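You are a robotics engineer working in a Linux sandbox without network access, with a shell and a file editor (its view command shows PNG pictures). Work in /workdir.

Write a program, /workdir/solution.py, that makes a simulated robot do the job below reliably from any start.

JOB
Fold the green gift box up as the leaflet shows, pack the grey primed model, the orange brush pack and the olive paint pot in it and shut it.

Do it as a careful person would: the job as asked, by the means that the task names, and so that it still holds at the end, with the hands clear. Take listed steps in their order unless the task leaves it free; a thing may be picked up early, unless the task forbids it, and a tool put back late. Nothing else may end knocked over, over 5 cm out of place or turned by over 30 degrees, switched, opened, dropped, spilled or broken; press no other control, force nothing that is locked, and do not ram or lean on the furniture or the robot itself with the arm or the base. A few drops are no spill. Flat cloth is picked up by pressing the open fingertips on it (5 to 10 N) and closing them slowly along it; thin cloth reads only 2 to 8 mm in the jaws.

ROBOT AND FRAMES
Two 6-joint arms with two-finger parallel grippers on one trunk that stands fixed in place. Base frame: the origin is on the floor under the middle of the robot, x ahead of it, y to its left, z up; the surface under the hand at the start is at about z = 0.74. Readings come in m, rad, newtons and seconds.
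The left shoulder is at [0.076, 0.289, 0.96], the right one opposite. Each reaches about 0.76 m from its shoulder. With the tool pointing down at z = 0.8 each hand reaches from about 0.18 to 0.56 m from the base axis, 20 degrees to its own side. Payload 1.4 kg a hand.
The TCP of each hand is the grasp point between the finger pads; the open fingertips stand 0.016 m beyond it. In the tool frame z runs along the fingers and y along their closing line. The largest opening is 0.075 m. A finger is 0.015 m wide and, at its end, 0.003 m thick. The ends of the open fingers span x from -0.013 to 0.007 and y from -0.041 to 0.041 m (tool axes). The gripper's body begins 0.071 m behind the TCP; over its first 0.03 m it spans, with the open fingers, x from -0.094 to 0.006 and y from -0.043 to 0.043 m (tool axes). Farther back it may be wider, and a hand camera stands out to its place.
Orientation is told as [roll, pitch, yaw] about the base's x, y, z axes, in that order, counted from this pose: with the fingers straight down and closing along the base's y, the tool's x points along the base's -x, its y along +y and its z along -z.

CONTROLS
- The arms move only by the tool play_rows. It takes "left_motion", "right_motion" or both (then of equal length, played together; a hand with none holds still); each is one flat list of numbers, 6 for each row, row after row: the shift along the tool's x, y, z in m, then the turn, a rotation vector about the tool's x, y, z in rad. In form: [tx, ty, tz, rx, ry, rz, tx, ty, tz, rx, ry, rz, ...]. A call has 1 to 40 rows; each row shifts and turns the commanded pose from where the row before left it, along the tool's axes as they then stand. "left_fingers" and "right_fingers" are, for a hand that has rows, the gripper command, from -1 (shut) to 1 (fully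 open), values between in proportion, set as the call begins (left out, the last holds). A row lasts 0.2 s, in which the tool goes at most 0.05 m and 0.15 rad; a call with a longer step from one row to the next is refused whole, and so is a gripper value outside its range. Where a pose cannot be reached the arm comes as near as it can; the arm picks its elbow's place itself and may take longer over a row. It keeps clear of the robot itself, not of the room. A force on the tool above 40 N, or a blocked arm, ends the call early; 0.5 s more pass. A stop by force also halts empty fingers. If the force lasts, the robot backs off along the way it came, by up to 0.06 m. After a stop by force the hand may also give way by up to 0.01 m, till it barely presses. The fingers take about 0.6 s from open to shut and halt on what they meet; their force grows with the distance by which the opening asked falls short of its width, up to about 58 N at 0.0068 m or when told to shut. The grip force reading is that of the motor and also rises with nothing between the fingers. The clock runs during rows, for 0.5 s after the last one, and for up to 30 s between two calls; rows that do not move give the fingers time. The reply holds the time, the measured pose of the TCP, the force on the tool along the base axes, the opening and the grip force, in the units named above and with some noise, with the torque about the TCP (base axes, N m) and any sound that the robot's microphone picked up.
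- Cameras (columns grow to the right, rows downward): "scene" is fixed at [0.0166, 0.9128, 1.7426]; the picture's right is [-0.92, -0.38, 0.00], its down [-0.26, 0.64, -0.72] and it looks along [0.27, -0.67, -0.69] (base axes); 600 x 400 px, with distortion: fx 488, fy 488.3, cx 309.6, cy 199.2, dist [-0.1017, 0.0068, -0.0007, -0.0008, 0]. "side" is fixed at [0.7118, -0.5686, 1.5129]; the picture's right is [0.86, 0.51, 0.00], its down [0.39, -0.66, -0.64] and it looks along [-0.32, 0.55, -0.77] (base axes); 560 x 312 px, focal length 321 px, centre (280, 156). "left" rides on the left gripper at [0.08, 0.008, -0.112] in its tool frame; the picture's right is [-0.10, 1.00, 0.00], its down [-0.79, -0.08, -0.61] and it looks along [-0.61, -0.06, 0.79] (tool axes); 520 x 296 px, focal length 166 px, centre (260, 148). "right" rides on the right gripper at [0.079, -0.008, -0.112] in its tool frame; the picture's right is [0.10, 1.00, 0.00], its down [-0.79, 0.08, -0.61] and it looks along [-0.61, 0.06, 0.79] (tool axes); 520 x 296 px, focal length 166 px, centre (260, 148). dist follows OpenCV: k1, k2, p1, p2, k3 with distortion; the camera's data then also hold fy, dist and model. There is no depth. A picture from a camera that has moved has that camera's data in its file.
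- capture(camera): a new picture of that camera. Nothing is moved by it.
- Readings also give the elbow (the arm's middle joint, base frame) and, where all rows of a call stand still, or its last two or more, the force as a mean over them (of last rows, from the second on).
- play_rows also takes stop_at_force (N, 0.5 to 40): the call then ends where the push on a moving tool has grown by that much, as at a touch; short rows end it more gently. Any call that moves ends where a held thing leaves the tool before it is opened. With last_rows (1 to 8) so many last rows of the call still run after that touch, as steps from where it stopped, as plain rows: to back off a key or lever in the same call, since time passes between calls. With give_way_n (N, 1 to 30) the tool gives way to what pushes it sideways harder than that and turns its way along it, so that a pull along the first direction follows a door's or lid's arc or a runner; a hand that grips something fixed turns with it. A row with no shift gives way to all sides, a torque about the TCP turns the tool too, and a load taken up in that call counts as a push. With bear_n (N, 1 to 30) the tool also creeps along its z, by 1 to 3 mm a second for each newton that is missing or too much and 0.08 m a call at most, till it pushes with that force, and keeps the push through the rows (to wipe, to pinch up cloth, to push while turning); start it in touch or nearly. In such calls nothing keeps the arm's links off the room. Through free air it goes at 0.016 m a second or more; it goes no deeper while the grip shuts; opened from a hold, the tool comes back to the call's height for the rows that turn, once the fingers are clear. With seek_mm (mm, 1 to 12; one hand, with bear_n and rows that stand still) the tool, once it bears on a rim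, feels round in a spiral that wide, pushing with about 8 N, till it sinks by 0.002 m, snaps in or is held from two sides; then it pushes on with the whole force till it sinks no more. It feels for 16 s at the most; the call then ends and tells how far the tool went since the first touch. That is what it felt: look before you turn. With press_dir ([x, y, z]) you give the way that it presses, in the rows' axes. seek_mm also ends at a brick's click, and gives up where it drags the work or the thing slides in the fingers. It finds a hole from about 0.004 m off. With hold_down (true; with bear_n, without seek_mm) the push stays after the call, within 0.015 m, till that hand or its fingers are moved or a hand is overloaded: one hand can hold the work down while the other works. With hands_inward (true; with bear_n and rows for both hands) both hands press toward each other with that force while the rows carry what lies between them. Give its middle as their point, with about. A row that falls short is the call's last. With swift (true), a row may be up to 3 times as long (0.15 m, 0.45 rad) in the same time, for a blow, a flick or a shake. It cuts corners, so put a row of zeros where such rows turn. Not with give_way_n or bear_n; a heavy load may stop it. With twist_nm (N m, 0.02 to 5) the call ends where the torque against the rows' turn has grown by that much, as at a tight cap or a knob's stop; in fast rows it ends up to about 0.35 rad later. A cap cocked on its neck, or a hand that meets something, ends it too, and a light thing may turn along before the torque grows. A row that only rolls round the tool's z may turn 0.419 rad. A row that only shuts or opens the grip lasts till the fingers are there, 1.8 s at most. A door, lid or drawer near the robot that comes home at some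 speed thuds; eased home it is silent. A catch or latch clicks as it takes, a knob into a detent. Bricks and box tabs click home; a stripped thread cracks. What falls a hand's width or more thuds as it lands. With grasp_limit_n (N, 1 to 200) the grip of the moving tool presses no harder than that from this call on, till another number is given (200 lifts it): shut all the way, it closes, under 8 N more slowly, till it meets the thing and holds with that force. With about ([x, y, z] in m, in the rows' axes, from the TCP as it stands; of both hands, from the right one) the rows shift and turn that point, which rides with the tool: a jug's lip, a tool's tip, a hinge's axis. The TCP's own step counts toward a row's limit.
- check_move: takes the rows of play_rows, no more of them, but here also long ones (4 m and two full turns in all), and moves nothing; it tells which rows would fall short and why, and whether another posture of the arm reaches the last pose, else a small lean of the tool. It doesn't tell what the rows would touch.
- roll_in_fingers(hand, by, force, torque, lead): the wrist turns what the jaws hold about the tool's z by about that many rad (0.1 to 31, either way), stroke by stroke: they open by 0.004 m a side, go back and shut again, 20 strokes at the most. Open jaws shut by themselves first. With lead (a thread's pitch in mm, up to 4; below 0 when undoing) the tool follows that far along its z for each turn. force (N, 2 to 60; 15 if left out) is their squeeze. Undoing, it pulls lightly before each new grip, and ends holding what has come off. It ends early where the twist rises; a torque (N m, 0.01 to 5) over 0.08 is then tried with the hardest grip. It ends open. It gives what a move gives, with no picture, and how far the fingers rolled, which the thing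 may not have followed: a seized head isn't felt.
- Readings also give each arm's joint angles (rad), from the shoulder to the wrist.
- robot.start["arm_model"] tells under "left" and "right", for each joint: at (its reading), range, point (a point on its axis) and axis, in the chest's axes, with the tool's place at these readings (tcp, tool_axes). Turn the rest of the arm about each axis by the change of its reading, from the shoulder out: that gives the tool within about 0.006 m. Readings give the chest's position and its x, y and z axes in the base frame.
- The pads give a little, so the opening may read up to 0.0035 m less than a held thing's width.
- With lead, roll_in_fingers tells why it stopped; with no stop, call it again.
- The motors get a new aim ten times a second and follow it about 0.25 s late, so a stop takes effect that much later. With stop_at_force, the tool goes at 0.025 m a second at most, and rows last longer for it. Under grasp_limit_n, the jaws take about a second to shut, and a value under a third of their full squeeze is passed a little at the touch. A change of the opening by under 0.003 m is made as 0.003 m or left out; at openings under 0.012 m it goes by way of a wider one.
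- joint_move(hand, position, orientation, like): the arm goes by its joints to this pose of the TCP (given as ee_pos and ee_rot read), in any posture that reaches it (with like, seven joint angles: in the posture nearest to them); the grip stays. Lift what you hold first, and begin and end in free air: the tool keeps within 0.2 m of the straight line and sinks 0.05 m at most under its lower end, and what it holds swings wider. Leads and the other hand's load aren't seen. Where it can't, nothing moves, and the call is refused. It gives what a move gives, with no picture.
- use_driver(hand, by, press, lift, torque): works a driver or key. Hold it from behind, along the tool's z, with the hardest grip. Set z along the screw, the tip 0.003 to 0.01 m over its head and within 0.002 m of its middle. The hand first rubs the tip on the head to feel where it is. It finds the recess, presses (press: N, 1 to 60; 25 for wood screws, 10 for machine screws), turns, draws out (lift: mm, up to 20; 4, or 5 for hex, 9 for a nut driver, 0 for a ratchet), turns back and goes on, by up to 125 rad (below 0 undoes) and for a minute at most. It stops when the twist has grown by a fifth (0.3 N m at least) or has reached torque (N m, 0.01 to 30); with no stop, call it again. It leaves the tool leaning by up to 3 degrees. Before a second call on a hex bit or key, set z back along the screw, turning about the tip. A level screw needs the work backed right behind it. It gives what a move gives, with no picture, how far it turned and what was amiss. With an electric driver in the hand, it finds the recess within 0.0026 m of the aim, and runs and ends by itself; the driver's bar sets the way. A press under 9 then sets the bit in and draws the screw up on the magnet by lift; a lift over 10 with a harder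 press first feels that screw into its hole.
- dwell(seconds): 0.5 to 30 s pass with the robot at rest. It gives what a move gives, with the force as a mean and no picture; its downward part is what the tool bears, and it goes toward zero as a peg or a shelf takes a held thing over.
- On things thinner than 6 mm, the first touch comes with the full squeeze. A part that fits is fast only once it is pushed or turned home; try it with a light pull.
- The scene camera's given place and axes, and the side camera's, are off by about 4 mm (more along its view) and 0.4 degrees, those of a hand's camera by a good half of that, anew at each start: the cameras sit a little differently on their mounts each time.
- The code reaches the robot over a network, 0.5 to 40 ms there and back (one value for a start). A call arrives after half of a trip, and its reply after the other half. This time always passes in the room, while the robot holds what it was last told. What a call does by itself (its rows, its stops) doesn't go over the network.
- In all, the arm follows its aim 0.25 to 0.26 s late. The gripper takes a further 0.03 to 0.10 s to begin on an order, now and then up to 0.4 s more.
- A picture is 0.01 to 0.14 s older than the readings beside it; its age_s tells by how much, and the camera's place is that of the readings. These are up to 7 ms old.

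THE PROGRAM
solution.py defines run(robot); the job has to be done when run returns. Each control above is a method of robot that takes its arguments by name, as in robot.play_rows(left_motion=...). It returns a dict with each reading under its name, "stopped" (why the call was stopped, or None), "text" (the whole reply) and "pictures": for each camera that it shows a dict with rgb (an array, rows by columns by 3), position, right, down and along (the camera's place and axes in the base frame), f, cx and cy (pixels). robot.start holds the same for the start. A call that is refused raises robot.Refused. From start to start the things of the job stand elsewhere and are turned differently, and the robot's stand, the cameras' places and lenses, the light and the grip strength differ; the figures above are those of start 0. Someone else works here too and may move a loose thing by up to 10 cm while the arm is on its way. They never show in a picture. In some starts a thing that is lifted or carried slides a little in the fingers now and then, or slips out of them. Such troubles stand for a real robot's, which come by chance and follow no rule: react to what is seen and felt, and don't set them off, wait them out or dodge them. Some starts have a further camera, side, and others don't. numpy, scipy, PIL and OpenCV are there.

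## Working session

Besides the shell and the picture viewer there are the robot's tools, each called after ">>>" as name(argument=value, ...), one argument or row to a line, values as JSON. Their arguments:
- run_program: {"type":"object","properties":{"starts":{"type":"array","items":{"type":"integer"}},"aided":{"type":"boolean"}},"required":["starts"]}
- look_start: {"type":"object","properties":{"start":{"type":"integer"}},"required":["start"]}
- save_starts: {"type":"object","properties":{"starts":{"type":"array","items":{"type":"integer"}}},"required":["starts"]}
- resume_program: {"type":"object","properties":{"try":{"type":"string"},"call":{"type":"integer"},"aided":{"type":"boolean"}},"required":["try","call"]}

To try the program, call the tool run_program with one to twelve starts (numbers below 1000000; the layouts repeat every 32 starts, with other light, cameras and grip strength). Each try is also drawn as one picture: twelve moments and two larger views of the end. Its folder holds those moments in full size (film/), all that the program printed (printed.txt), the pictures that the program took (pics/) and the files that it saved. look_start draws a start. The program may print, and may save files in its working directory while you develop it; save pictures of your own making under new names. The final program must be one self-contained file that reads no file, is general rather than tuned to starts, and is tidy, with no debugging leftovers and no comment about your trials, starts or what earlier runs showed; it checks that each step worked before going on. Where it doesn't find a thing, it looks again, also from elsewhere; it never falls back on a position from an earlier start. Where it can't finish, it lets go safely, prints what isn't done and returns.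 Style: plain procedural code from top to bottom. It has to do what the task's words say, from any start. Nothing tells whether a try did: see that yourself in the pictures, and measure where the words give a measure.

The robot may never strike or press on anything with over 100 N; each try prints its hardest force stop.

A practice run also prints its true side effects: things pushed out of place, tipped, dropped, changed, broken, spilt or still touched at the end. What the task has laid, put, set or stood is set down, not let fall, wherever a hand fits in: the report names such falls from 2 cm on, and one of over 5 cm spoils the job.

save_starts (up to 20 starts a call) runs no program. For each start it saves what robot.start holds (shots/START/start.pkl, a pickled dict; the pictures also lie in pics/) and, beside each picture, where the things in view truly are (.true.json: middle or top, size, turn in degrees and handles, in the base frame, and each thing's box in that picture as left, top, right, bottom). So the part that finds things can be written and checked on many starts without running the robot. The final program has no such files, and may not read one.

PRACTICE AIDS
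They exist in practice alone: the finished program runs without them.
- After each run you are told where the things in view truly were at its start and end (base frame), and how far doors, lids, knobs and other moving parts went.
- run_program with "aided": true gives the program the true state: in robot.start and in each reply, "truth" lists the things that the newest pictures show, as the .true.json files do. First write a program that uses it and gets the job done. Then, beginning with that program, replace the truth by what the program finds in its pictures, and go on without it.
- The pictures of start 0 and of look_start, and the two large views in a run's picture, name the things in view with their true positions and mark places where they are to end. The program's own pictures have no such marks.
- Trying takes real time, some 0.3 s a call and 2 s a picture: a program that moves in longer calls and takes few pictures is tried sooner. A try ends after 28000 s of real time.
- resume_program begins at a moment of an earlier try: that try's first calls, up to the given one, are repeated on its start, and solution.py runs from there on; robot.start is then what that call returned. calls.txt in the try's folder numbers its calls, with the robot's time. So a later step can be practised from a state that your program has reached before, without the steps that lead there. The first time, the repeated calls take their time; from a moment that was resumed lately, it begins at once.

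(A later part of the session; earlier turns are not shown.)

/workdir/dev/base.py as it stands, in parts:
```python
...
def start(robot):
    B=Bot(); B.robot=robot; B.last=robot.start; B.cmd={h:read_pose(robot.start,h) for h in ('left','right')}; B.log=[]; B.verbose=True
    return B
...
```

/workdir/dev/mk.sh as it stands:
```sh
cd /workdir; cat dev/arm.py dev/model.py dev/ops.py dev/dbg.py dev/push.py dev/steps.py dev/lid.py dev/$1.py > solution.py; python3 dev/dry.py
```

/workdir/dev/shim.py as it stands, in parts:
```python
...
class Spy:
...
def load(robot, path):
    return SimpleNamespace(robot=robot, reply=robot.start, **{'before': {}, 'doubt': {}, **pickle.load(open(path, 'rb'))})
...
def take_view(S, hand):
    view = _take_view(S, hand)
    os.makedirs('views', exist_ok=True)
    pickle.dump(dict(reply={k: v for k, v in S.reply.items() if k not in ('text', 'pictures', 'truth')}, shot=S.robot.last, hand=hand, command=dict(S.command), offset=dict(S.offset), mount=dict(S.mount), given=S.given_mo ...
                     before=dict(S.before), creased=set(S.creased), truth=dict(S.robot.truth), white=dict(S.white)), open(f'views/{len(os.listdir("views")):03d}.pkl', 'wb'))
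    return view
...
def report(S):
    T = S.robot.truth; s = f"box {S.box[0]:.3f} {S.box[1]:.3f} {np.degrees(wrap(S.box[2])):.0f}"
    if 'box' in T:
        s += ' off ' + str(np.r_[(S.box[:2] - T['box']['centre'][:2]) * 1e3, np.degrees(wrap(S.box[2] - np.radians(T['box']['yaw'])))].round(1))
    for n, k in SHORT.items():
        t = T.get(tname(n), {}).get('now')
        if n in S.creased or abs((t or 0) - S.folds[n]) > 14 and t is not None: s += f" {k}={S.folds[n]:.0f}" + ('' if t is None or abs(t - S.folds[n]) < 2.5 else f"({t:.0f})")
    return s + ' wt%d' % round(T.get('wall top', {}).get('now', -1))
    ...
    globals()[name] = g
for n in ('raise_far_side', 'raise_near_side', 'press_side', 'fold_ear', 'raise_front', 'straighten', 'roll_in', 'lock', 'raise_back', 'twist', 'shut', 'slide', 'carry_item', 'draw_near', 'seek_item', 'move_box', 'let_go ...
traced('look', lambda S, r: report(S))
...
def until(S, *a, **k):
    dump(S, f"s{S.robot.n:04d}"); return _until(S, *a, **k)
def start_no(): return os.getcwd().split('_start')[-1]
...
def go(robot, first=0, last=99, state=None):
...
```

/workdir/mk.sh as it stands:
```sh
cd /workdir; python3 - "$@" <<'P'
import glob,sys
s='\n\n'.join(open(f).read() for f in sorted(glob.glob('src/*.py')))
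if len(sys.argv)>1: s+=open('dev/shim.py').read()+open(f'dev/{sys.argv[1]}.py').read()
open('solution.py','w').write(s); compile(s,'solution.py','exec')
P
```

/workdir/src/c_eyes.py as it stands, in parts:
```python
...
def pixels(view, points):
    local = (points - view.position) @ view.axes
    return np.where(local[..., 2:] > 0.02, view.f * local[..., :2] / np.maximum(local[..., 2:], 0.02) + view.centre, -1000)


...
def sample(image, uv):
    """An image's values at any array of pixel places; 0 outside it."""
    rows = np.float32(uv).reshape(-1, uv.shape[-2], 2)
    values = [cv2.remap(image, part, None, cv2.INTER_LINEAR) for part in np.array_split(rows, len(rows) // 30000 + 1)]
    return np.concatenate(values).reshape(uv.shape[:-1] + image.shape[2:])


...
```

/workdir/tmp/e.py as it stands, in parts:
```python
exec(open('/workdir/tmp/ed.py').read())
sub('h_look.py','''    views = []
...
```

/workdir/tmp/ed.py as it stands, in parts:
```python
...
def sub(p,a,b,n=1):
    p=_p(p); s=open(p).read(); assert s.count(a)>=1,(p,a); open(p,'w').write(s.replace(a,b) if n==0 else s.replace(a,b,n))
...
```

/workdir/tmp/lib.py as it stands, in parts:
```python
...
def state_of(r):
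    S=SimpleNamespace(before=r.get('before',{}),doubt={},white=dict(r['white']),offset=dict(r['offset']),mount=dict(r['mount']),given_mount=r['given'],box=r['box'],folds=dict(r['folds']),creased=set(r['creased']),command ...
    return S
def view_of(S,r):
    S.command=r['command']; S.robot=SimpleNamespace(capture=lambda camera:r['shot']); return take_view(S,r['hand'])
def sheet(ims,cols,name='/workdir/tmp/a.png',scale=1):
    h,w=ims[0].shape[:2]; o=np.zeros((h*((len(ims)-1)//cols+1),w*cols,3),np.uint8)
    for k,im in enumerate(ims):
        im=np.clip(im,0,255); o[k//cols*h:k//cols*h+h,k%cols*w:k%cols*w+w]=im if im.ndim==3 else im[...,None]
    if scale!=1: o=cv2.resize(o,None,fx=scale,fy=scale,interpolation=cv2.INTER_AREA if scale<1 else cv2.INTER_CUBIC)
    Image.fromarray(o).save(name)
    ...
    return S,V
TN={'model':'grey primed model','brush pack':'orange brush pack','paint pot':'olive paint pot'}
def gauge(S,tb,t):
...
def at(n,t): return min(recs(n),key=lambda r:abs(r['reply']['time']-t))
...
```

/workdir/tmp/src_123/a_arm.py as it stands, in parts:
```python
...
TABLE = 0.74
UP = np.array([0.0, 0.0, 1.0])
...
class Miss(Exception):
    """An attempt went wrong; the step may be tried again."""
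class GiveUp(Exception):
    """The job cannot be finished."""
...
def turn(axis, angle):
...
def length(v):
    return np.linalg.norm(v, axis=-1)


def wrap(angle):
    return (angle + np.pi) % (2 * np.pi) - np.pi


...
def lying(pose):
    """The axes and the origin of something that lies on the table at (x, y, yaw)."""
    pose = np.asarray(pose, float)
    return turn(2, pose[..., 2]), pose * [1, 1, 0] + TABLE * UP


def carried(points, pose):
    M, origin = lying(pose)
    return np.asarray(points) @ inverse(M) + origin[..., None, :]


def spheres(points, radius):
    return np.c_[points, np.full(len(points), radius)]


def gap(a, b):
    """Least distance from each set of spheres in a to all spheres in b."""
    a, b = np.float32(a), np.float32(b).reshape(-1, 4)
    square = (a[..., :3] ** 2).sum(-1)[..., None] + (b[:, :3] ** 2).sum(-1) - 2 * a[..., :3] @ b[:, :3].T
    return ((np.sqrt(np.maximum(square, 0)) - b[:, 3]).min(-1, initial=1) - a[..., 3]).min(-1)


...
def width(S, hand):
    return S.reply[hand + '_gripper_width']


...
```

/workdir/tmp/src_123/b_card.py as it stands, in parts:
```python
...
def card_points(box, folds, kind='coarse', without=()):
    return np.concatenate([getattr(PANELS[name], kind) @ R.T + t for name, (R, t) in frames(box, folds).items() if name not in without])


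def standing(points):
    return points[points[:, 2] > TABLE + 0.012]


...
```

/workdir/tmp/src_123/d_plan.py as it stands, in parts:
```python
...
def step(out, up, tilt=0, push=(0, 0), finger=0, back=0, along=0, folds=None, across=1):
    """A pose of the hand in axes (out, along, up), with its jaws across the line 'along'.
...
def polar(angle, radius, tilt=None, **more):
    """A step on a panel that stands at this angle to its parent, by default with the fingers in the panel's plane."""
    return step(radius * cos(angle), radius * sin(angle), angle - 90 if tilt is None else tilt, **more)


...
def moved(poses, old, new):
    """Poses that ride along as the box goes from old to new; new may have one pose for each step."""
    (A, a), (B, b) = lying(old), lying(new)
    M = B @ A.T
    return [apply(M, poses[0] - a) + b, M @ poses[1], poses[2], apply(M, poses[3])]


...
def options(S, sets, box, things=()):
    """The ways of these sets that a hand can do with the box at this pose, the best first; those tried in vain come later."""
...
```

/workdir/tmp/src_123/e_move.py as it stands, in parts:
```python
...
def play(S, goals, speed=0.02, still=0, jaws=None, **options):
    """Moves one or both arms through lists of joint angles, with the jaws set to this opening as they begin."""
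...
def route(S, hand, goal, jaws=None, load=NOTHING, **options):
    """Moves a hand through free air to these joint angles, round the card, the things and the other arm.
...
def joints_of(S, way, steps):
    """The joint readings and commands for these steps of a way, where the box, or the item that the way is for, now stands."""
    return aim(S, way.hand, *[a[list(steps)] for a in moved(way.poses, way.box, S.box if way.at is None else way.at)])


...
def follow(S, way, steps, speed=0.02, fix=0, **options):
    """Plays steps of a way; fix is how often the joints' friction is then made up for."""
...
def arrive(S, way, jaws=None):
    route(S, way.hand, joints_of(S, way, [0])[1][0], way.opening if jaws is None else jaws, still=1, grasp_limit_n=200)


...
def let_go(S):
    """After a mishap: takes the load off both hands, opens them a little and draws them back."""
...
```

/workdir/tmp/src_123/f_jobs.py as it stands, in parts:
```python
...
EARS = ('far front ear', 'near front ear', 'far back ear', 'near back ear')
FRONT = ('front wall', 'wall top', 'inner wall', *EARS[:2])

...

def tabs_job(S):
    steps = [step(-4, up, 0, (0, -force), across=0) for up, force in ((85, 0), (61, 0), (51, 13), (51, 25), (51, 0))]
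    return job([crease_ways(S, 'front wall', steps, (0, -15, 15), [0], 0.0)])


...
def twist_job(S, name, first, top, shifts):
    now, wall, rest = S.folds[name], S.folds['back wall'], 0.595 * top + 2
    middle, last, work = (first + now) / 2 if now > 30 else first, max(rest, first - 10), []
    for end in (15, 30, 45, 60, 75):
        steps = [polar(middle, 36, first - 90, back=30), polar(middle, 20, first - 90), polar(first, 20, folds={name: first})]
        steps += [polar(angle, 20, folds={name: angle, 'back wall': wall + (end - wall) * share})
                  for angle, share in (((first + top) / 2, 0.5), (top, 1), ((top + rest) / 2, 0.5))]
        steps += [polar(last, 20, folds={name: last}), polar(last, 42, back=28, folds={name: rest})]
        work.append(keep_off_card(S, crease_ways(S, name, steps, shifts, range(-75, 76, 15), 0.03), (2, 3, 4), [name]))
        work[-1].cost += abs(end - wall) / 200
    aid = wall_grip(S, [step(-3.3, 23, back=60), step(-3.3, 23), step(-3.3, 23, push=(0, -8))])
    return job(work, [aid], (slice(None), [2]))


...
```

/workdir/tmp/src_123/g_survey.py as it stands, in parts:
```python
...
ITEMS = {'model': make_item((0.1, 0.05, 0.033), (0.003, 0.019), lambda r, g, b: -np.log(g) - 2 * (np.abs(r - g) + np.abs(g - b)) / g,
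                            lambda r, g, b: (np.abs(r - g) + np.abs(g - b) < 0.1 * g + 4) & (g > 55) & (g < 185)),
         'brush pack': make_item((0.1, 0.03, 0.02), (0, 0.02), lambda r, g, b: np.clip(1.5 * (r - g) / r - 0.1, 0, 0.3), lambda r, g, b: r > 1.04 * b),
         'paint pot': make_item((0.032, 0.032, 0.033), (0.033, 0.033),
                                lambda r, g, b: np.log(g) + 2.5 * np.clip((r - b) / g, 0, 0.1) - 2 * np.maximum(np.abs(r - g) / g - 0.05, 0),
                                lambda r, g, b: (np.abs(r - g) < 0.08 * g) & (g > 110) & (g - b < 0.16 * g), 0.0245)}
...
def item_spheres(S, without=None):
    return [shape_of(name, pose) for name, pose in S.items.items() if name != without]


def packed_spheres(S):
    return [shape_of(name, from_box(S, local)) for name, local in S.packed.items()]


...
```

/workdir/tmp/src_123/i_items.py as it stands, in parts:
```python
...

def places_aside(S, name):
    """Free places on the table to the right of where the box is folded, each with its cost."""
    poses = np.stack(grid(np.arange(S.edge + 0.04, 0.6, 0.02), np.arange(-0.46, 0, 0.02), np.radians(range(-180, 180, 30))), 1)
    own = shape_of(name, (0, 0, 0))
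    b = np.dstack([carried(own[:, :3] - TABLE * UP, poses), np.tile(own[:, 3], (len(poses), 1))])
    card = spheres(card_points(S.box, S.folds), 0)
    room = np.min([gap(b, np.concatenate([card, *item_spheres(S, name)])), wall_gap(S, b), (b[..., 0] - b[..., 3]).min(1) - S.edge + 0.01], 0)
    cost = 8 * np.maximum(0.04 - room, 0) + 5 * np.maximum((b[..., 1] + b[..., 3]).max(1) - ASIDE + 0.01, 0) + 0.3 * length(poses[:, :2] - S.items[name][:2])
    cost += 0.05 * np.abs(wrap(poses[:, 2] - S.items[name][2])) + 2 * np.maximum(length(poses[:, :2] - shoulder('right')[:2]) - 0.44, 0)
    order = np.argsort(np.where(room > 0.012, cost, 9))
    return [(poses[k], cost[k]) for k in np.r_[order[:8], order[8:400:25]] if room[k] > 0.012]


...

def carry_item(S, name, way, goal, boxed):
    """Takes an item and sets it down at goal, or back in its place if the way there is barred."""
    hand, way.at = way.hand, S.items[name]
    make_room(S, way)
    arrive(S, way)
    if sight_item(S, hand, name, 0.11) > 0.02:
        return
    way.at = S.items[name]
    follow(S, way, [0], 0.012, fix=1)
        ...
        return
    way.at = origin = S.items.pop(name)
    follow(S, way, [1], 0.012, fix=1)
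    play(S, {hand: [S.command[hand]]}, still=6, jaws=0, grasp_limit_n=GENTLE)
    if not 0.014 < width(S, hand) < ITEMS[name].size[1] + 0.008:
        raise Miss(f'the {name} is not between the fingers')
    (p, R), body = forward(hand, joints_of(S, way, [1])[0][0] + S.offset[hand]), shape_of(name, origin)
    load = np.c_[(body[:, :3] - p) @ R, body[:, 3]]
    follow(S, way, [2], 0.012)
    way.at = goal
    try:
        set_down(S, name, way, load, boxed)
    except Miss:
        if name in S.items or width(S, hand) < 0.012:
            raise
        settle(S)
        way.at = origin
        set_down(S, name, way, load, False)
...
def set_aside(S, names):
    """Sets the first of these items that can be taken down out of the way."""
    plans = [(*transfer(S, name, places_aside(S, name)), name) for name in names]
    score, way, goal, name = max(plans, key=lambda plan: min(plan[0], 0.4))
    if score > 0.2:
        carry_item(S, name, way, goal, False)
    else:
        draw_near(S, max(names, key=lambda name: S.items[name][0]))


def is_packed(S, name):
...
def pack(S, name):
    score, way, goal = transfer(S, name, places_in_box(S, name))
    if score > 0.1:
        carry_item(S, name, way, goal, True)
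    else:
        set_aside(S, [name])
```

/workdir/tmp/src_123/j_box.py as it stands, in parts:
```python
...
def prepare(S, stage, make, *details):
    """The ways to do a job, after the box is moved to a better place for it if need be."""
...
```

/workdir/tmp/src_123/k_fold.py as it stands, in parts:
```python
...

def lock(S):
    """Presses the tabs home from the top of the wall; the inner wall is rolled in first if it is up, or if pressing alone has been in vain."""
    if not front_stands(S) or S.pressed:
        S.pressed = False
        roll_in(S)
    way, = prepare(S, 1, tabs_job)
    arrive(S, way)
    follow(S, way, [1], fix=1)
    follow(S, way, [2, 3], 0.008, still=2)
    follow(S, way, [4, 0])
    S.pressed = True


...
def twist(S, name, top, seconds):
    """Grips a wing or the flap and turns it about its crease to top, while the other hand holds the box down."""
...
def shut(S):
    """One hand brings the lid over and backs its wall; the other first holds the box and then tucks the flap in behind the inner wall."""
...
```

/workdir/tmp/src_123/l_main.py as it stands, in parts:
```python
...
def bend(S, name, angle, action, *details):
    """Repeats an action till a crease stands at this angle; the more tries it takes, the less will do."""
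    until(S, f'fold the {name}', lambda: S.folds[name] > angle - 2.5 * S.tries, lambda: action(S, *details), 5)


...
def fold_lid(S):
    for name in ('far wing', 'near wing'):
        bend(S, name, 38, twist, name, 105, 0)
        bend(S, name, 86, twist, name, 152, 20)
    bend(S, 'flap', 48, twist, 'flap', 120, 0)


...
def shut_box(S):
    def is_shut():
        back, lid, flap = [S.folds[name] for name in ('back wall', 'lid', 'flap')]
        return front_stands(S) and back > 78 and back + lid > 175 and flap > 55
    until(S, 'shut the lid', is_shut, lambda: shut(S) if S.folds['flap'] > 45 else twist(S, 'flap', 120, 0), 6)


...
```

```bash
cd /workdir; for r in 122_start29 122_start36 122_start46 123_start39; do echo $r; sed -n '/## 10/,$p' runs/$r/log.txt | cut -c1-200; done; cat src/h_look.py src/j_box.py
```

```text
122_start29
1335s ## 10 shut_box call 660 real 1512
1335s shut
1335s   best_place 0.80 [0.42  0.04  0.297]
1335s move_box [0.42  0.04  0.297]
1339s   glance 142/169 [0.7 0.1 0.1]
1353s   look box 0.420 0.043 17 off [3.5 5.4 0.4] NB=88 FB=87 FW=83(89) BW=17 LID=2(4) NW=90 FWi=91 FL=60 wt89
1353s   prepare l2:0.80 r7:0.79
1454s   look box 0.421 0.041 17 off [4.2 7.4 0.8] NB=86(90) FB=85(89) FW=89 BW=86 LID=94 NW=90 FWi=92(89) FL=65(85) wt89
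1454s shut
1454s   best_place 0.00 [0.42  0.04  0.297]
1454s !! GiveUp the hands do not reach the box as they must ['prepare:1645']
122_start36
1403s ## 10 shut_box call 692 real 1549
1403s shut
1403s   best_place 0.77 [0.42  0.04  0.297]
1403s move_box [0.42  0.04  0.297]
1407s   glance 139/166 [ 0.8 -1.4  0.1]
1421s   look box 0.418 0.043 17 off [-7.   3.8  0.9] NB=88 FB=87 FW=91 BW=20 LID=-2(1) NW=91 FWi=90 FL=60 wt88
1421s   prepare l2:0.80 r7:0.76
1523s   look box 0.420 0.043 18 off [-6.2  4.8  0.6] NB=86(90) FB=85(89) FW=89 BW=86 LID=94 NW=91 FWi=91 FL=66(85) wt88
1523s shut
1523s   best_place 0.00 [0.42  0.04  0.297]
1523s !! GiveUp the hands do not reach the box as they must ['prepare:1645']
122_start46
1492s ## 10 shut_box call 752 real 1649
1492s shut
1492s   best_place 0.80 [0.42  0.04  0.297]
1492s move_box [0.42  0.04  0.297]
1495s   glance 126/150 [-2.1 -1.9 -0.1]
1509s   look box 0.417 0.042 18 off [ 0.3 13.   1.5] NB=87 FB=87 FW=83(89) BW=21 LID=-1 NW=90 FWi=91 FL=58 wt89
1513s   prepare l2:0.80 r7:0.80
1614s   look box 0.417 0.040 17 off [ 1.2 13.   2. ] NB=86(90) FB=85(89) FW=89 BW=87 LID=94 NW=90 FWi=92 FL=66(85) wt89
1614s shut
1614s   best_place 0.00 [0.42  0.04  0.297]
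1614s !! GiveUp the hands do not reach the box as they must ['prepare:1645']
123_start39
1501s ## 10 shut_box call 684 real 1749
1501s shut
1501s   best_place 0.80 [0.42  0.02  0.297]
1501s move_box [0.42  0.02  0.297]
1505s !! Miss the box is not where it was ['glance:1310']
1505s let_go
1525s   look box 0.408 0.033 26 off [-17.7 -11.7  -2.4] NB=87 FB=86 FW=90 BW=20 LID=-1 NW=90 FWi=91 FL=58 wt91
1525s shut
1525s   best_place 0.80 [0.42  0.02  0.297]
1525s move_box [0.42  0.02  0.297]
1534s   glance 71/83 [ 1.7 -0.6 -0.3]
1552s   look box 0.420 0.022 18 off [-19.1 -11.8  -2.2] NB=87 FB=87 FW=85(89) BW=22 LID=-4(-0) NW=90 FWi=91 FL=61 wt90
1552s   prepare l2:0.80 r7:0.80
1655s   look box 0.423 0.023 18 off [-19.5 -11.   -2.5] NB=85(89) FB=86(89) FW=87 BW=88 LID=92(95) NW=90 FWi=91 FL=88(85) wt90
1655s let_go
# ---------------------------------------------------------------- looking

# For the left hand (the right one mirrors them): the camera's place, the point looked at, and the heading.
ROOM_VIEWS = (((0.36, 0.33, 1.08), (0.45, 0.12), -80), ((0.24, 0.22, 1.1), (0.42, 0.05), -30), ((0.25, 0.1, 1.12), (0.6, 0.1), 0),
              ((0.36, 0.12, 1.08), (0.45, 0.25), 70), ((0.25, 0.33, 1.1), (0.38, 0.36), 10))
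# The same, with the camera's place and the point looked at counted from the box.
BLANK_VIEWS = (((-0.12, 0.2, 0.3), (0, 0.02), -50), ((0.04, 0.2, 0.24), (0.02, 0.06), -110), ((-0.15, 0.04, 0.2), (-0.02, 0.06), 0),
               ((0, 0, 0.24), (0.02, 0.1), 70), ((-0.04, 0.02, 0.22), (0.06, -0.04), -40))
BOX_VIEWS = (((-0.12, 0.22, 0.31), (0, 0.01), -50), ((0.03, 0.24, 0.27), (0, 0), -95), ((-0.16, 0.05, 0.3), (0, 0), -10))


def tour(S, places, origin=(0, 0, 0)):
    views = []
    for hand, side in SIDE.items():
        if len(places) > 1:
            route(S, OTHER[hand], home(OTHER[hand]))
        for eye, target, heading in places:
            views += view_from(S, hand, np.add(origin, np.multiply(eye, [1, side, 1])), np.add(origin[:2], np.multiply(target, [1, side])), side * heading)
    return views


def over_box(S):
    return np.r_[card_points(S.box, S.folds).mean(0)[:2], TABLE]


def take_bearings(S, places, near_box):
    """Looks at the flat blank from many places and calibrates both arms on it; gives the views."""
    for _ in range(3):
        views = tour(S, places, over_box(S) if near_box else (0, 0, 0))
        guesses = [(S.box, (0.125, 0.125, 0.6))] if near_box else [((0.47, 0.15, yaw), (0.2, 0.35, np.pi / 2)) for yaw in (0, np.pi)]
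        boxes = [search_box(views[1::3], S.folds, *guess, 0.025) for guess in guesses]
        sightings = max([[seen for seen in (sight_blank(S, view, box) for view in views) if seen] for box in boxes], key=len)
        if all(sum(seen.hand == hand for seen in sightings) >= 2 for hand in SIDE) and np.percentile(calibrate(S, S.rounds + [sightings]), 85) < 8:
            S.rounds.append(sightings)
            for view in views:
                place_camera(S, view)
            return views
    raise GiveUp('the flat blank was not found')


def spot_items(S, views, names, least=0.42):
    for name in names:
        pose, quality = find_item(S, views, name, (0.5, 0, 0), (0.3, 0.46))
        S.items.pop(name, None)
        if quality > least:
            S.items[name] = pose


def seek_item(S, name):
    """Looks for an item all over the table, from other places each time."""
    for places, least in ((ROOM_VIEWS[1::3], 0.48), (ROOM_VIEWS[::2], 0.4), (ROOM_VIEWS, 0.3)):
        spot_items(S, tour(S, places), [name], least)
        if name in S.items:
            return
    raise GiveUp(f'the {name} was not found')


def survey(S):
    views = take_bearings(S, ROOM_VIEWS, False)
    low = map_table(S, views)
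    spot_items(S, views[1::2] + views[-2:-1], ITEMS)
    for name in ITEMS:
        if name not in S.items:
            seek_item(S, name)
    for x, y, _, radius in np.concatenate(item_spheres(S)):
        low &= length(CELLS[..., :2] - [x, y]) > radius + 0.04
    S.low = distance_to(ndimage.binary_opening(low, iterations=3))
    S.surveyed = True


def look(S):
    """Finds the box's pose and the angles of its creases anew; a fold may have gone as expected, have failed, or have sprung back."""
    views, guesses = [], [S.folds] + [{**S.folds, **S.before}] * bool(S.before)
    if S.folds['lid'] > 25:
        guesses += [{**S.folds, 'back wall': 90, 'lid': 90, 'flap': 88}, {**S.folds, 'back wall': 45, 'lid': 10}]
    if rolled(S) > 60:
        guesses += [{**S.folds, 'front wall': 49, 'wall top': 52, 'inner wall': 55}]
    for places in BOX_VIEWS:
        views += tour(S, [places], over_box(S))
        fit = max([fit_folded(S, views, S.box, folds) for folds in guesses], key=lambda f: f.merit)
        if fit.found.sum() < 0.65 * fit.due.sum():
            other = fit_folded(S, views, search_box(views, S.folds, S.box, (0.12, 0.12, 0.7), 0.015), S.folds)
            fit = max(fit, other, key=lambda f: f.merit)
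        if fit.found.sum() > max(0.6 * fit.due.sum(), 45):
            break
    if fit.found.sum() < max(0.45 * fit.due.sum(), 30):
        raise GiveUp('the box was lost from sight')
    S.box, S.before = fit.box, {}
    S.folds.update({name: fit.folds[name] for name in S.creased})


def glance(S, hand):
    """Checks from where a hand is that the box is still in its place; a doubt that a look has just laid to rest is not raised again."""
    fit = fit_card([take_view(S, hand)], S.box, S.folds, np.r_[0.004, 0.004, 0.02, np.full(len(HINGES), 0.02)], (0.001, 0.003), (6, 4, 3, 2))
    S.doubt[hand] = fit.due.sum() > 20 and fit.found.sum() < 0.3 * fit.due.sum() and not S.doubt.get(hand)
    if S.doubt[hand]:
        raise Miss('the box is not where it was')
    return fit


def begin(robot):
    S = SimpleNamespace(robot=robot, reply=robot.start, white={}, offset={}, mount={}, command={}, adrift=set(SIDE), sounds='', rounds=[],
                        box=np.array([0.45, 0.15, 0]), folds={name: 0.0 for name in HINGES + ['roll']}, creased=set(), items={}, packed={},
                        before={}, doubt={}, surveyed=False, pressed=False, tries=0, tried=[], edge=0.15, tall=0.55 - CELLS[..., 0], low=np.ones(CELLS.shape[:2]))
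    for hand in SIDE:
        (p, R), picture = read_pose(S, hand), robot.start['pictures'][hand]
        S.mount[hand] = (picture['position'] - p) @ R, R.T @ np.c_[picture['right'], picture['down'], picture['along']]
        S.offset[hand], S.command[hand] = np.zeros(6), read_joints(S, hand)
    S.given_mount = dict(S.mount)
    return S
# ---------------------------------------------------------------- moving the box

ENOUGH = 0.45


def usual_place(S, stage):
    """Where both hands reach best for the sides (stage 0), the walls (1) and the lid (2)."""
    x, y, yaw = ((0.41, 0.085, 33), (0.4, 0.04, -5), (0.42, 0.04, 17))[stage]
    return np.array([max(x, S.edge + 0.105), y, np.radians(yaw)])


def best_place(S, tasks, usual):
    """The pose of the box, not far from the usual one, at which the hardest of these jobs is easiest."""
    things, known, best = item_spheres(S), {}, (0, 0, 0)

    def merit(k):
        if k not in known:
            score = min(choose(S, task, usual + np.multiply(k, [0.015, 0.02, 0.12]), things)[0] for task in tasks)
            known[k] = min(score, 0.7) - 0.025 * length(k), score
        return known[k]

    moves = sorted(zip(*grid(range(-4, 4), range(-3, 3), range(-3, 3))), key=length)
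    for k in moves:
        if 0.7 - 0.025 * length(k) < merit(best)[0] or (len(known) > 90 and merit(best)[1] > 0.25):
            break
        best = max(best, k, key=merit)
    return merit(best)[1], usual + np.multiply(best, [0.015, 0.02, 0.12])


def box_path(S, goal):
    """Poses that lead the box to goal, turning it about the middle of the card."""
    middle = (over_box(S) - lying(S.box)[1]) @ turn(2, S.box[2])
    ends = [np.r_[carried([middle], pose)[0, :2], yaw] for pose, yaw in ((S.box, S.box[2]), (goal, S.box[2] + wrap(goal[2] - S.box[2])))]
    return np.array([np.r_[carried([-middle], pose)[0, :2], pose[2]] for pose in np.linspace(*ends, 5)])


def path_room(S, path):
    points, things = card_points(S.box, S.folds, 'outline'), np.concatenate([NOTHING, *item_spheres(S)])
    rooms = [min(card_room(S, points, pose), gap(spheres(moved_points(S, card_points(S.box, S.folds), pose), 0), things) / 0.012) for pose in path]
    return min(rooms[1:]) - min(rooms[0] - 0.3, 0)


def slide_holds(S, path, count):
    """One hold, or two well apart, with which the hands can slide the card along path; None if there are none."""
    spots = np.array([(x, y, 0) for x in (0, -60, 60) for y in (-155, -100, -40, 40, 100, 165, 240)]) / 1000
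    k, line, flip, lean = grid(np.arange(len(spots)), np.arange(4) * np.pi / 4, (1, -1), np.radians([0, -18, 18, -34, 34, -47, 47]))
    points = carried(spots, path)[:, k]
    steps = [step(0, 60), step(0, 11), step(0, 3, push=(0, -4))] + [step(0, 3, push=(0, -11))] * 7 + [step(0, 3), step(0, 60)]
    ways = make_ways(S, SIDE, [(points[j], turn(2, line)) for j in (0, 0, 0, 0, 0, 1, 2, 3, 4, 4, 4, 4)], steps, flip, lean, 0.3 * np.abs(lean), 0.0, low_corner=True)
    heading = np.gradient(points, axis=0).transpose(1, 0, 2)
    ways.poses[3][:, 4:9] += 4.6 * heading / np.maximum(length(heading), 0.002)[..., None]
    holds, best = options(S, [keep_off_card(S, ways, [0, 3], margin=0.003)], S.box, item_spheres(S)), {}
    if count == 1:
        return [way for way in holds if way.score > 0.25 and length(way.poses[0][3] - over_box(S)) < 0.1][:1]
    for way in holds:
        best.setdefault((way.hand, k[way.index]), []).append(way)
    pairs = []
    for a, b in ((a, b) for (h, i), A in best.items() for (g, j), B in best.items() if h < g and length(spots[i] - spots[j]) > 0.11 for a in A[:2] for b in B[:2]):
        score = min(a.score, b.score, *[(gap(a.shape[:, j].reshape(-1, 4), b.shape[:, j]) - 0.015) / 0.03 for j in (3, 6, 9)])
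        pairs.append((score > 0.25, score - a.cost - b.cost + 2 * min(length(a.poses[0][3] - b.poses[0][3]), 0.25), len(pairs), (a, b)))
    return max(pairs)[3] if pairs and max(pairs)[0] else None


def strokes(S, goal):
    """Paths toward goal, the longest and straightest first."""
    shift, turned = moved_points(S, over_box(S), goal) - over_box(S), wrap(goal[2] - S.box[2])
    for share in min(1.2, 0.8 / max(abs(turned), 0.01)) * np.array([1, 0.8, 0.6, 0.4, 0.25]):
        for aside in ((0, 0), (-0.03, 0), (0, -0.04), (-0.06, 0), (0.03, 0), (-0.03, -0.06), (0, 0.04))[:1 if share > 0.9 else None]:
            pivot = np.r_[(over_box(S) + share * shift)[:2] + aside, S.box[2] + share * turned]
            path = box_path(S, np.r_[carried([(lying(S.box)[1] - over_box(S)) @ turn(2, S.box[2])], pivot)[0, :2], pivot[2]])
            if path_room(S, path) > 0.2:
                yield path


def slide(S, goal):
    """Slides the card toward goal as far as the hands reach in one stroke: under both, or else, without turning it, under one."""
    for count, end in ((2, goal), (1, np.r_[goal[:2], S.box[2]])):
        for path in strokes(S, end):
            holds = slide_holds(S, path, count)
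            if holds:
                for way in holds:
                    make_room(S, way)
                    pin(S, way)
                together(S, [(way, range(4, 12)) for way in holds], [0.015] + [0.006] * 4 + [0.015, 0.025, 0.03])
                S.box = path[3] + 0.3 * (path[4] - path[3])
                return
    raise GiveUp('the blank cannot be slid to where it can be folded')


def drag(S, goal):
    """Draws the box to goal by a wall that stands; False if none can be held all the way."""
    path, sets = box_path(S, goal), []
    for name in ['front wall'] if front_stands(S) else [name for name in SIDES if S.folds[name] > 60]:
        grip = [step(-3.3, 25, back=back) if name == 'front wall' else polar(S.folds[name], 28, back=back) for back in [55] + [0] * 5 + [55]]
        ways = crease_ways(S, name, grip, (0, -25, 25), range(-30, 31, 15), 0.04)
        keep_off_card(S, ways, [1], (name, *FRONT), 0.04)
        ways.poses = moved(ways.poses, S.box, path[[0, 0, 1, 2, 3, 4, 4]])
        sets.append(ways)
    for way in options(S, sets, S.box, item_spheres(S))[:1] if path_room(S, path) > 0 else ():
        if way.score > 0.25:
            S.tried.append((way.hand, way.index))
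            make_room(S, way)
            hold_wall(S, way)
            follow(S, way, range(2, 6), 0.012, fix=1)
            release(S, way, 0.035)
            follow(S, way, [6])
            S.box = path[-1]
            return True
    return False


def move_box(S, goal):
    for _ in range(10):
        if length((goal - S.box)[:2]) < 0.008 and abs(wrap(goal[2] - S.box[2])) < 0.06:
            return
        if not drag(S, goal):
            slide(S, goal)
        look(S)


def bring_blank(S):
    look(S)
    move_box(S, best_place(S, [sweep_job(S), near_side_job(S)], usual_place(S, 0))[1])
    take_bearings(S, BLANK_VIEWS, True)


def prepare(S, stage, make, *details):
    """The ways to do a job, after the box is moved to a better place for it if need be."""
    for _ in range(3):
        task = make(S, *details)
        score, ways = choose(S, task, S.box, item_spheres(S))
        if score >= ENOUGH:
            break
        better, goal = best_place(S, [task], usual_place(S, stage))
        if better < score + 0.12 and score > 0.1 or better <= 0:
            break
        move_box(S, goal)
        ways = []
    if not ways:
        score, ways = choose(S, make(S, *details), S.box, item_spheres(S))
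    if not ways:
        raise GiveUp('the hands do not reach the box as they must')
    for way in ways:
        S.tried.append((way.hand, way.index))
        make_room(S, way)
    return ways
```

```bash
cd /workdir; cat src/c_eyes.py | sed -n 1,75p; grep -n 'side effects\|fell\|drop' runs/123_start64/*.txt | head -5; grep -n 'seek_item\|carry_item' runs/123_start64/log.txt | sed -n 1,12p; awk '$2>1295 && $2<1318' runs/123_start64/calls.txt
```

```text
# ---------------------------------------------------------------- seeing the card

def make_rim():
    """Points along all outlines (panel, place, way outward, whether the edge is cut), and a map of the blank in mm."""
    chart, rows = np.full((520, 320), -1, np.int32), []
    for k, panel in enumerate(PANELS.values()):
        cv2.fillPoly(chart, [np.int32((panel.outline[:, :2] * 1000 + [160, 200]) * 16)], k, shift=4)
    for k, (name, panel) in enumerate(PANELS.items()):
        kin = [other.outline for n, other in PANELS.items() if n == panel.parent or other.parent == name]
        for a, b in zip(panel.outline, np.roll(panel.outline, -1, 0)):
            outward = np.cross(b - a, UP) / length(b - a)
            for share in np.arange(0.003, length(b - a) - 0.002, 0.006) / length(b - a):
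                point = a + share * (b - a)
                rows.append((k, point, outward, all(inside(outline, [point + 0.0035 * outward])[0] < 0 for outline in kin)))
    return SimpleNamespace(**dict(zip(('panel', 'point', 'outward', 'cut'), map(np.array, zip(*rows))))), chart


def carries(hinge, name):
    return name is not None and (name == hinge or carries(hinge, PANELS[name].parent))


RIM, CHART = make_rim()
CARRIES = np.array([[carries(hinge, name) for hinge in HINGES] for name in PANELS])


def place_camera(S, view):
    p, R = forward(view.hand, view.joints + S.offset[view.hand])
    shift, axes = S.mount[view.hand]
    view.position, view.axes = p + R @ shift, R @ axes


def take_view(S, hand):
    """A picture of a hand's camera, with the colour cast taken out, and the camera's place."""
    picture, (shift, axes) = S.robot.capture(camera=hand)['pictures'][hand], S.given_mount[hand]
    R = np.c_[picture['right'], picture['down'], picture['along']] @ axes.T
    view = SimpleNamespace(hand=hand, joints=bent_joints(S, hand, backward(hand, picture['position'] - R @ shift, R)), f=picture['f'],
                           centre=np.array([picture['cx'], picture['cy']]) - 0.5, rgb=cv2.GaussianBlur(np.float32(picture['rgb']), (0, 0), 0.6))
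    place_camera(S, view)
    if hand not in S.white:
        x, y = grid(np.arange(0.3, 0.55, 0.004), np.arange(-0.3, 0.5, 0.004))
        colours = sample(view.rgb, pixels(view, np.c_[x, y, 0 * x + TABLE]))
        S.white[hand] = np.median(colours[colours.min(1) > 0.75 * np.percentile(colours.min(1), 98)], 0) / 190
    view.rgb /= S.white[hand]
    red, green, blue = cv2.split(view.rgb)
    dark = np.uint8((view.rgb.max(-1) < 80) & (green - red < 0.1 * green + 3))
    view.excess, view.green = green - red, (green - np.maximum(red, 0.8 * blue)) / (green + 15)
    view.brown = cv2.GaussianBlur(0.62 * red + 0.17 * green - 0.79 * blue, (0, 0), 0.6)
    view.clear = np.float32(1 - cv2.dilate(cv2.erode(dark, np.ones((5, 5))), np.ones((9, 9))))
    return view


def pixels(view, points):
    local = (points - view.position) @ view.axes
    return np.where(local[..., 2:] > 0.02, view.f * local[..., :2] / np.maximum(local[..., 2:], 0.02) + view.centre, -1000)


def rays(view, uv):
    return np.concatenate([(uv - view.centre) / view.f, np.ones(uv.shape[:-1] + (1,))], -1) @ view.axes.T


def sample(image, uv):
    """An image's values at any array of pixel places; 0 outside it."""
    rows = np.float32(uv).reshape(-1, uv.shape[-2], 2)
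    values = [cv2.remap(image, part, None, cv2.INTER_LINEAR) for part in np.array_split(rows, len(rows) // 30000 + 1)]
    return np.concatenate(values).reshape(uv.shape[:-1] + image.shape[2:])


def depth_of_card(view, uv, M, t):
    """For each pixel and panel, the depth at which the pixel's ray meets the panel, or infinity."""
    eye, ray = apply(inverse(M), view.position - t)[:, None], rays(view, uv) @ M
    depth = -eye[..., 2] / np.where(np.abs(ray[..., 2]) < 1e-6, 1e-6, ray[..., 2])
    x, y = np.clip((eye[..., :2] + depth[..., None] * ray[..., :2]) * 1000 + [160.5, 200.5], 0, [319, 519]).astype(int).transpose(2, 0, 1)
    return np.where((CHART[y, x] == np.arange(len(M))[:, None]) & (depth > 0), depth, np.inf).T


5:38s carry_item model [ 0.364 -0.3    1.047] False
9:72s carry_item paint pot [ 0.464 -0.38   0.   ] False
122:1182s carry_item model [0.377 0.045 0.44 ] True
126:1205s !! Miss the model slipped out ['carry_item:1470', 'set_down:1432']
129:1223s seek_item model
130:1301s carry_item model [0.377 0.045 0.44 ] True
137:1351s seek_item model
138:1430s carry_item brush pack [ 0.398 -0.01   3.582] True
141:1446s carry_item brush pack [ 0.399 -0.01   3.581] True
147:1478s carry_item paint pot [0.467 0.025 1.488] True
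614 1298.3 s play_rows
615 1298.3 s capture
616 1301.4 s play_rows
617 1301.4 s capture
618 1310.3 s play_rows
619 1310.3 s capture
620 1311.4 s play_rows
621 1312.1 s play_rows
622 1312.1 s capture
623 1313.9 s play_rows
624 1314.6 s play_rows
```

```bash
cd /workdir; python3 tmp/p4.py 123_start64 1310:1.0 1312:1.0 1328:1.0 1334:1.0 1187:1.0 1223:1.0; cat tmp/p4.py
```

```text
exec(open('/workdir/tmp/lib.py').read())
ims=[]
for a in sys.argv[2:]:
    t,k=(a.split(':')+['2.5'])[:2]; k=float(k); r=at(sys.argv[1],float(t)); S=state_of(r); v=view_of(S,r); uv=pixels(v,np.r_[S.box[:2],TABLE+0.03])
    im=cv2.warpAffine(np.clip(v.rgb*1.2,0,255).astype(np.uint8),np.array([[k,0,200-k*uv[0]],[0,k,150-k*uv[1]]]),(400,300),flags=cv2.INTER_CUBIC)
    cv2.putText(im,f"{r['reply']['time']:.0f} {r['hand']}",(3,14),0,0.5,(255,255,0)); ims.append(im)
sheet(ims,3)
```

```bash
cd /workdir; python3 - <<'E'
exec(open('/workdir/tmp/lib.py').read())
ims=[]
for t in (1187,1310.3,1312.1,1328):
    r=at('123_start64',t); S=state_of(r); v=view_of(S,r); im=np.clip(v.rgb*1.2,0,255).astype(np.uint8); cv2.putText(im,f"{r['reply']['time']:.0f}",(3,14),0,0.5,(255,255,0)); ims.append(im)
    print(r['truth'].get('grey primed model'))
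sheet(ims,2)
E
```

```text
{'name': 'grey primed model', 'centre': [0.384, -0.281, 0.757], 'size': [0.05, 0.134, 0.033], 'yaw': 146.0, 'tilt': 0, 'foot_top_z': [0.74, 0.773], 'time': None}
{'name': 'grey primed model', 'centre': [0.424, -0.196, 0.765], 'size': [0.05, 0.134, 0.033], 'yaw': -30.0, 'tilt': 90, 'foot_top_z': [0.74, 0.79], 'time': None}
{'name': 'grey primed model', 'centre': [0.424, -0.196, 0.765], 'size': [0.05, 0.134, 0.033], 'yaw': -30.0, 'tilt': 90, 'foot_top_z': [0.74, 0.79], 'time': None}
{'name': 'grey primed model', 'centre': [0.39, 0.051, 0.828], 'size': [0.05, 0.134, 0.033], 'yaw': -63.0, 'tilt': 94, 'foot_top_z': [0.802, 0.855], 'time': None}
```

View /workdir/tmp/a.png

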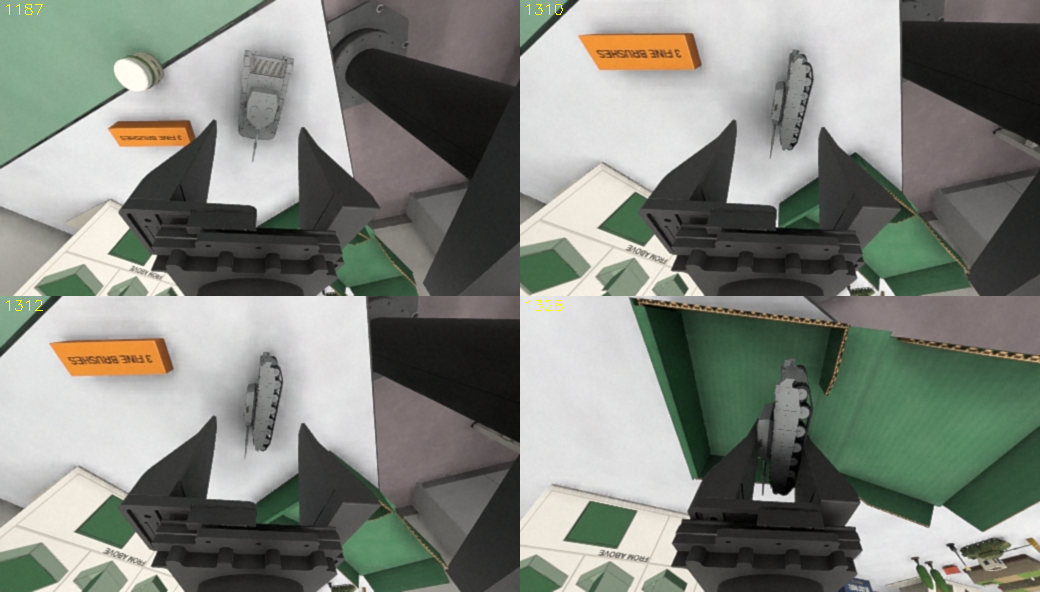

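```bash
cd /workdir; cat tmp/ed.py; python3 - <<'E'
exec(open('/workdir/tmp/ed.py').read())
sub('f_jobs','''    middle, last, work = (first + now) / 2 if now > 30 else first, max(rest, first - 10), []
''','''    middle, last, far, work = (first + now) / 2 if now > 30 else first, max(rest, first - 10), 24 if top > 140 else 20, []
''')
sub('f_jobs','''polar(middle, 20, first - 90), polar(first, 20, folds={name: first})]
        steps += [polar(angle, 20, folds''','''polar(middle, far, first - 90), polar(first, far, folds={name: first})]
        steps += [polar(angle, far, folds''')
sub('f_jobs','''steps += [polar(last, 20, folds''','''steps += [polar(last, far, folds''')
sub('f_jobs','''range(-75, 76, 15), 0.03), (2, 3, 4), [name]))''','''range(-75, 76, 15), 0.03), (2, 3, 4), [name], margin=-0.002))''')
sub('f_jobs','''def tabs_job(S):
    steps = [step(-4, up, 0, (0, -force), across=0) for up, force in ((85, 0), (61, 0), (51, 13), (51, 25), (51, 0))]''','''def push_job(S, out, most):
    steps = [step(out, up, 0, (0, -force), across=0) for up, force in ((85, 0), (61, 0), (51, most / 2), (51, most), (51, 0))]''')
sub('k_fold','''def lock(S):''','''def push_down(S, out, force):
    """Presses down with shut fingers, so far (mm) out from the front wall's top."""
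    way, = prepare(S, 1, push_job, out, force)
    arrive(S, way)
    follow(S, way, [1], fix=1)
    follow(S, way, [2, 3], 0.008, still=2)
    follow(S, way, [4, 0])


def lock(S):''')
sub('k_fold','''    way, = prepare(S, 1, tabs_job)
    arrive(S, way)
    follow(S, way, [1], fix=1)
    follow(S, way, [2, 3], 0.008, still=2)
    follow(S, way, [4, 0])
''','''    push_down(S, -4, 25)
''')
sub('l_main','''    for name in ('far wing', 'near wing'):
        bend(S, name, 38, twist, name, 105, 0)
        bend(S, name, 86, twist, name, 152, 20)''','''    for name in WINGS:
        bend(S, name, 38, twist, name, 105, 0)
        bend(S, name, 89, twist, name, 157, 20)''')
sub('f_jobs','''FRONT = (''','''WINGS = ('far wing', 'near wing')
FRONT = (''')
sub('l_main','''    until(S, 'shut the lid', is_shut, lambda: shut(S) if S.folds['flap'] > 45 else twist(S, 'flap', 120, 0), 6)''','''    def attempt():
        bent = [name for name in WINGS if S.tries and 60 < S.folds[name] < 86]
        if S.folds['lid'] > 70:
            push_down(S, -22, 14)
        elif bent:
            twist(S, bent[0], 157, 20)
        elif S.folds['flap'] < 45:
            twist(S, 'flap', 120, 0)
        else:
            shut(S)
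    until(S, 'shut the lid', is_shut, attempt, 7)''')
sub('j_box','''-40, 40, 100, 165, 240)]) / 1000
''','''-40, 40, 100, 165, 240)]) / 1000
    card = card_points(S.box, S.folds)
    spots = spots[gap(spheres(carried(spots, S.box), 0)[:, None], spheres(card[card[:, 2] < TABLE + 0.012], 0)) < 0.016]
''')
sub('j_box','''margin=0.003)], S.box, item_spheres(S)), {}''','''margin=0.003)], S.box, item_spheres(S) + packed_spheres(S)), {}''')
sub('j_box','''raise GiveUp('the blank cannot be slid to where it can be folded')''','''raise GiveUp('the card cannot be slid to where the hands reach it')''')
sub('j_box','''        if better < score + 0.12 and score > 0.1 or better <= 0:''','''        if better < score + 0.12 and score > 0.1 or better <= 0 or S.folds['lid'] > 70:''')
sub('i_items','''def carry_item(S''','''def stand_up(S, way, load):
    """The model is held as it lies on its side. It is put down leaning far toward its tracks, so that it settles on them."""
    hand, (M, origin), view = way.hand, lying(way.at), take_view(S, way.hand)
    end = np.sign((view.position - origin) @ M[:, 0])
    points = carried([[(end * x, y, 0.05) for x in (0.035, 0.04, 0.045)] for y in (0.009, -0.009)], way.at)
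    tracks = np.sign(np.subtract(*ITEMS['model'].colour(*sample(view.rgb + 10, pixels(view, points)).T).mean(0)))
    tipped, foot = M @ turn(0, -0.8 * tracks) @ M.T, origin + 0.015 * tracks * M[:, 1]
    point, R, tip, force = [a[1] for a in moved(way.poses, way.box, way.at)]
    point, R = foot + tipped @ (point - foot), tipped @ R
    poses = [point + 0.035 * UP, point + 0.003 * UP, point - 0.06 * R[:, 2]], [R] * 3, [tip] * 3, [force] * 3
    ways = SimpleNamespace(hands=[hand], box=way.at + 0.04 * tracks * M[:, 1], poses=[np.array([a]) for a in poses], opening=0.045, room=1, cost=[0])
    things = [*item_spheres(S), spheres(standing(card_points(S.box, S.folds)), 0)]
    found = [(end.score - cost, end) for goal, cost in places_aside(S, 'model', way.at) for end in options(S, [ways], goal, things)]
    if not found:
        raise Miss('there is no place to stand the model up')
    end = max(found, key=lambda pair: pair[0])[1]
    end.at = end.box
    follow(S, way, [2], 0.012)
    route(S, hand, joints_of(S, end, [0])[1][0], load=load)
    follow(S, end, [0], fix=2)
    follow(S, end, [1], 0.006, still=1)
    play(S, {hand: [S.command[hand]]}, still=3, jaws=width(S, hand) + 0.012)
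    follow(S, end, [2], 0.008)
    S.items['model'] = end.at


def carry_item(S''')
sub('i_items','''    follow(S, way, [2], 0.012)
    way.at = goal''','''    if name == 'model' and width(S, hand) < 0.04:
        return stand_up(S, way, load)
    follow(S, way, [2], 0.012)
    way.at = goal''')
sub('i_items','''def places_aside(S, name):''','''def places_aside(S, name, start):''')
sub('i_items','''0.3 * length(poses[:, :2] - S.items[name][:2])''','''0.3 * length(poses[:, :2] - start[:2])''')
sub('i_items','''wrap(poses[:, 2] - S.items[name][2])''','''wrap(poses[:, 2] - start[2])''')
sub('i_items','''places_aside(S, name)), name)''','''places_aside(S, name, S.items[name])), name)''')
E
sed -i "s/'move_box', 'let_go'): traced/'move_box', 'let_go', 'stand_up', 'push_down'): traced/" dev/shim.py
cat > dev/r5.py <<'EOF'
def run(robot):
    if start_no() == '64':
        robot = Spy(robot); S = load(robot, '/workdir/runs/123_start64/s0544.pkl')
        r = pickle.load(open(VIEW, 'rb')); S.command = r['command']; S.box = r['box']; S.items['model'] = np.array([0.418, -0.205, 1.0])
        try:
            for name in ITEMS: until(S, f'pack the {name}', lambda: is_packed(S, name), lambda: pack(S, name), 8)
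            shut_box(S); let_go(S); print('done', report(S))
        except GiveUp as e: print('gave up', e)
        return
    go(robot, 10, 10)
EOF
python3 - <<'E'
import glob,pickle
for f in sorted(glob.glob('/workdir/runs/123_start64/views/*.pkl')):
    r=pickle.load(open(f,'rb'))
    if abs(r['reply']['time']-1301.4)<0.3: print(f); open('/workdir/dev/r5.py','a').write(f"VIEW = '{f}'\n")
E
./mk.sh r5
```

```text
import re
def _p(p): return p if '/' in p else '/workdir/src/'+p.replace('.py','')+'.py'
def sub(p,a,b,n=1):
    p=_p(p); s=open(p).read(); assert s.count(a)>=1,(p,a); open(p,'w').write(s.replace(a,b) if n==0 else s.replace(a,b,n))
def redef(p,name,text):
    p=_p(p); s=open(p).read(); a=s.index(f'def {name}('); m=re.search(r'\n\n\n(?=\S)',s[a:]); b=a+m.start() if m else len(s.rstrip('\n'))
    open(p,'w').write(s[:a]+text.strip('\n')+s[b:])
/workdir/runs/123_start64/views/123.pkl
```

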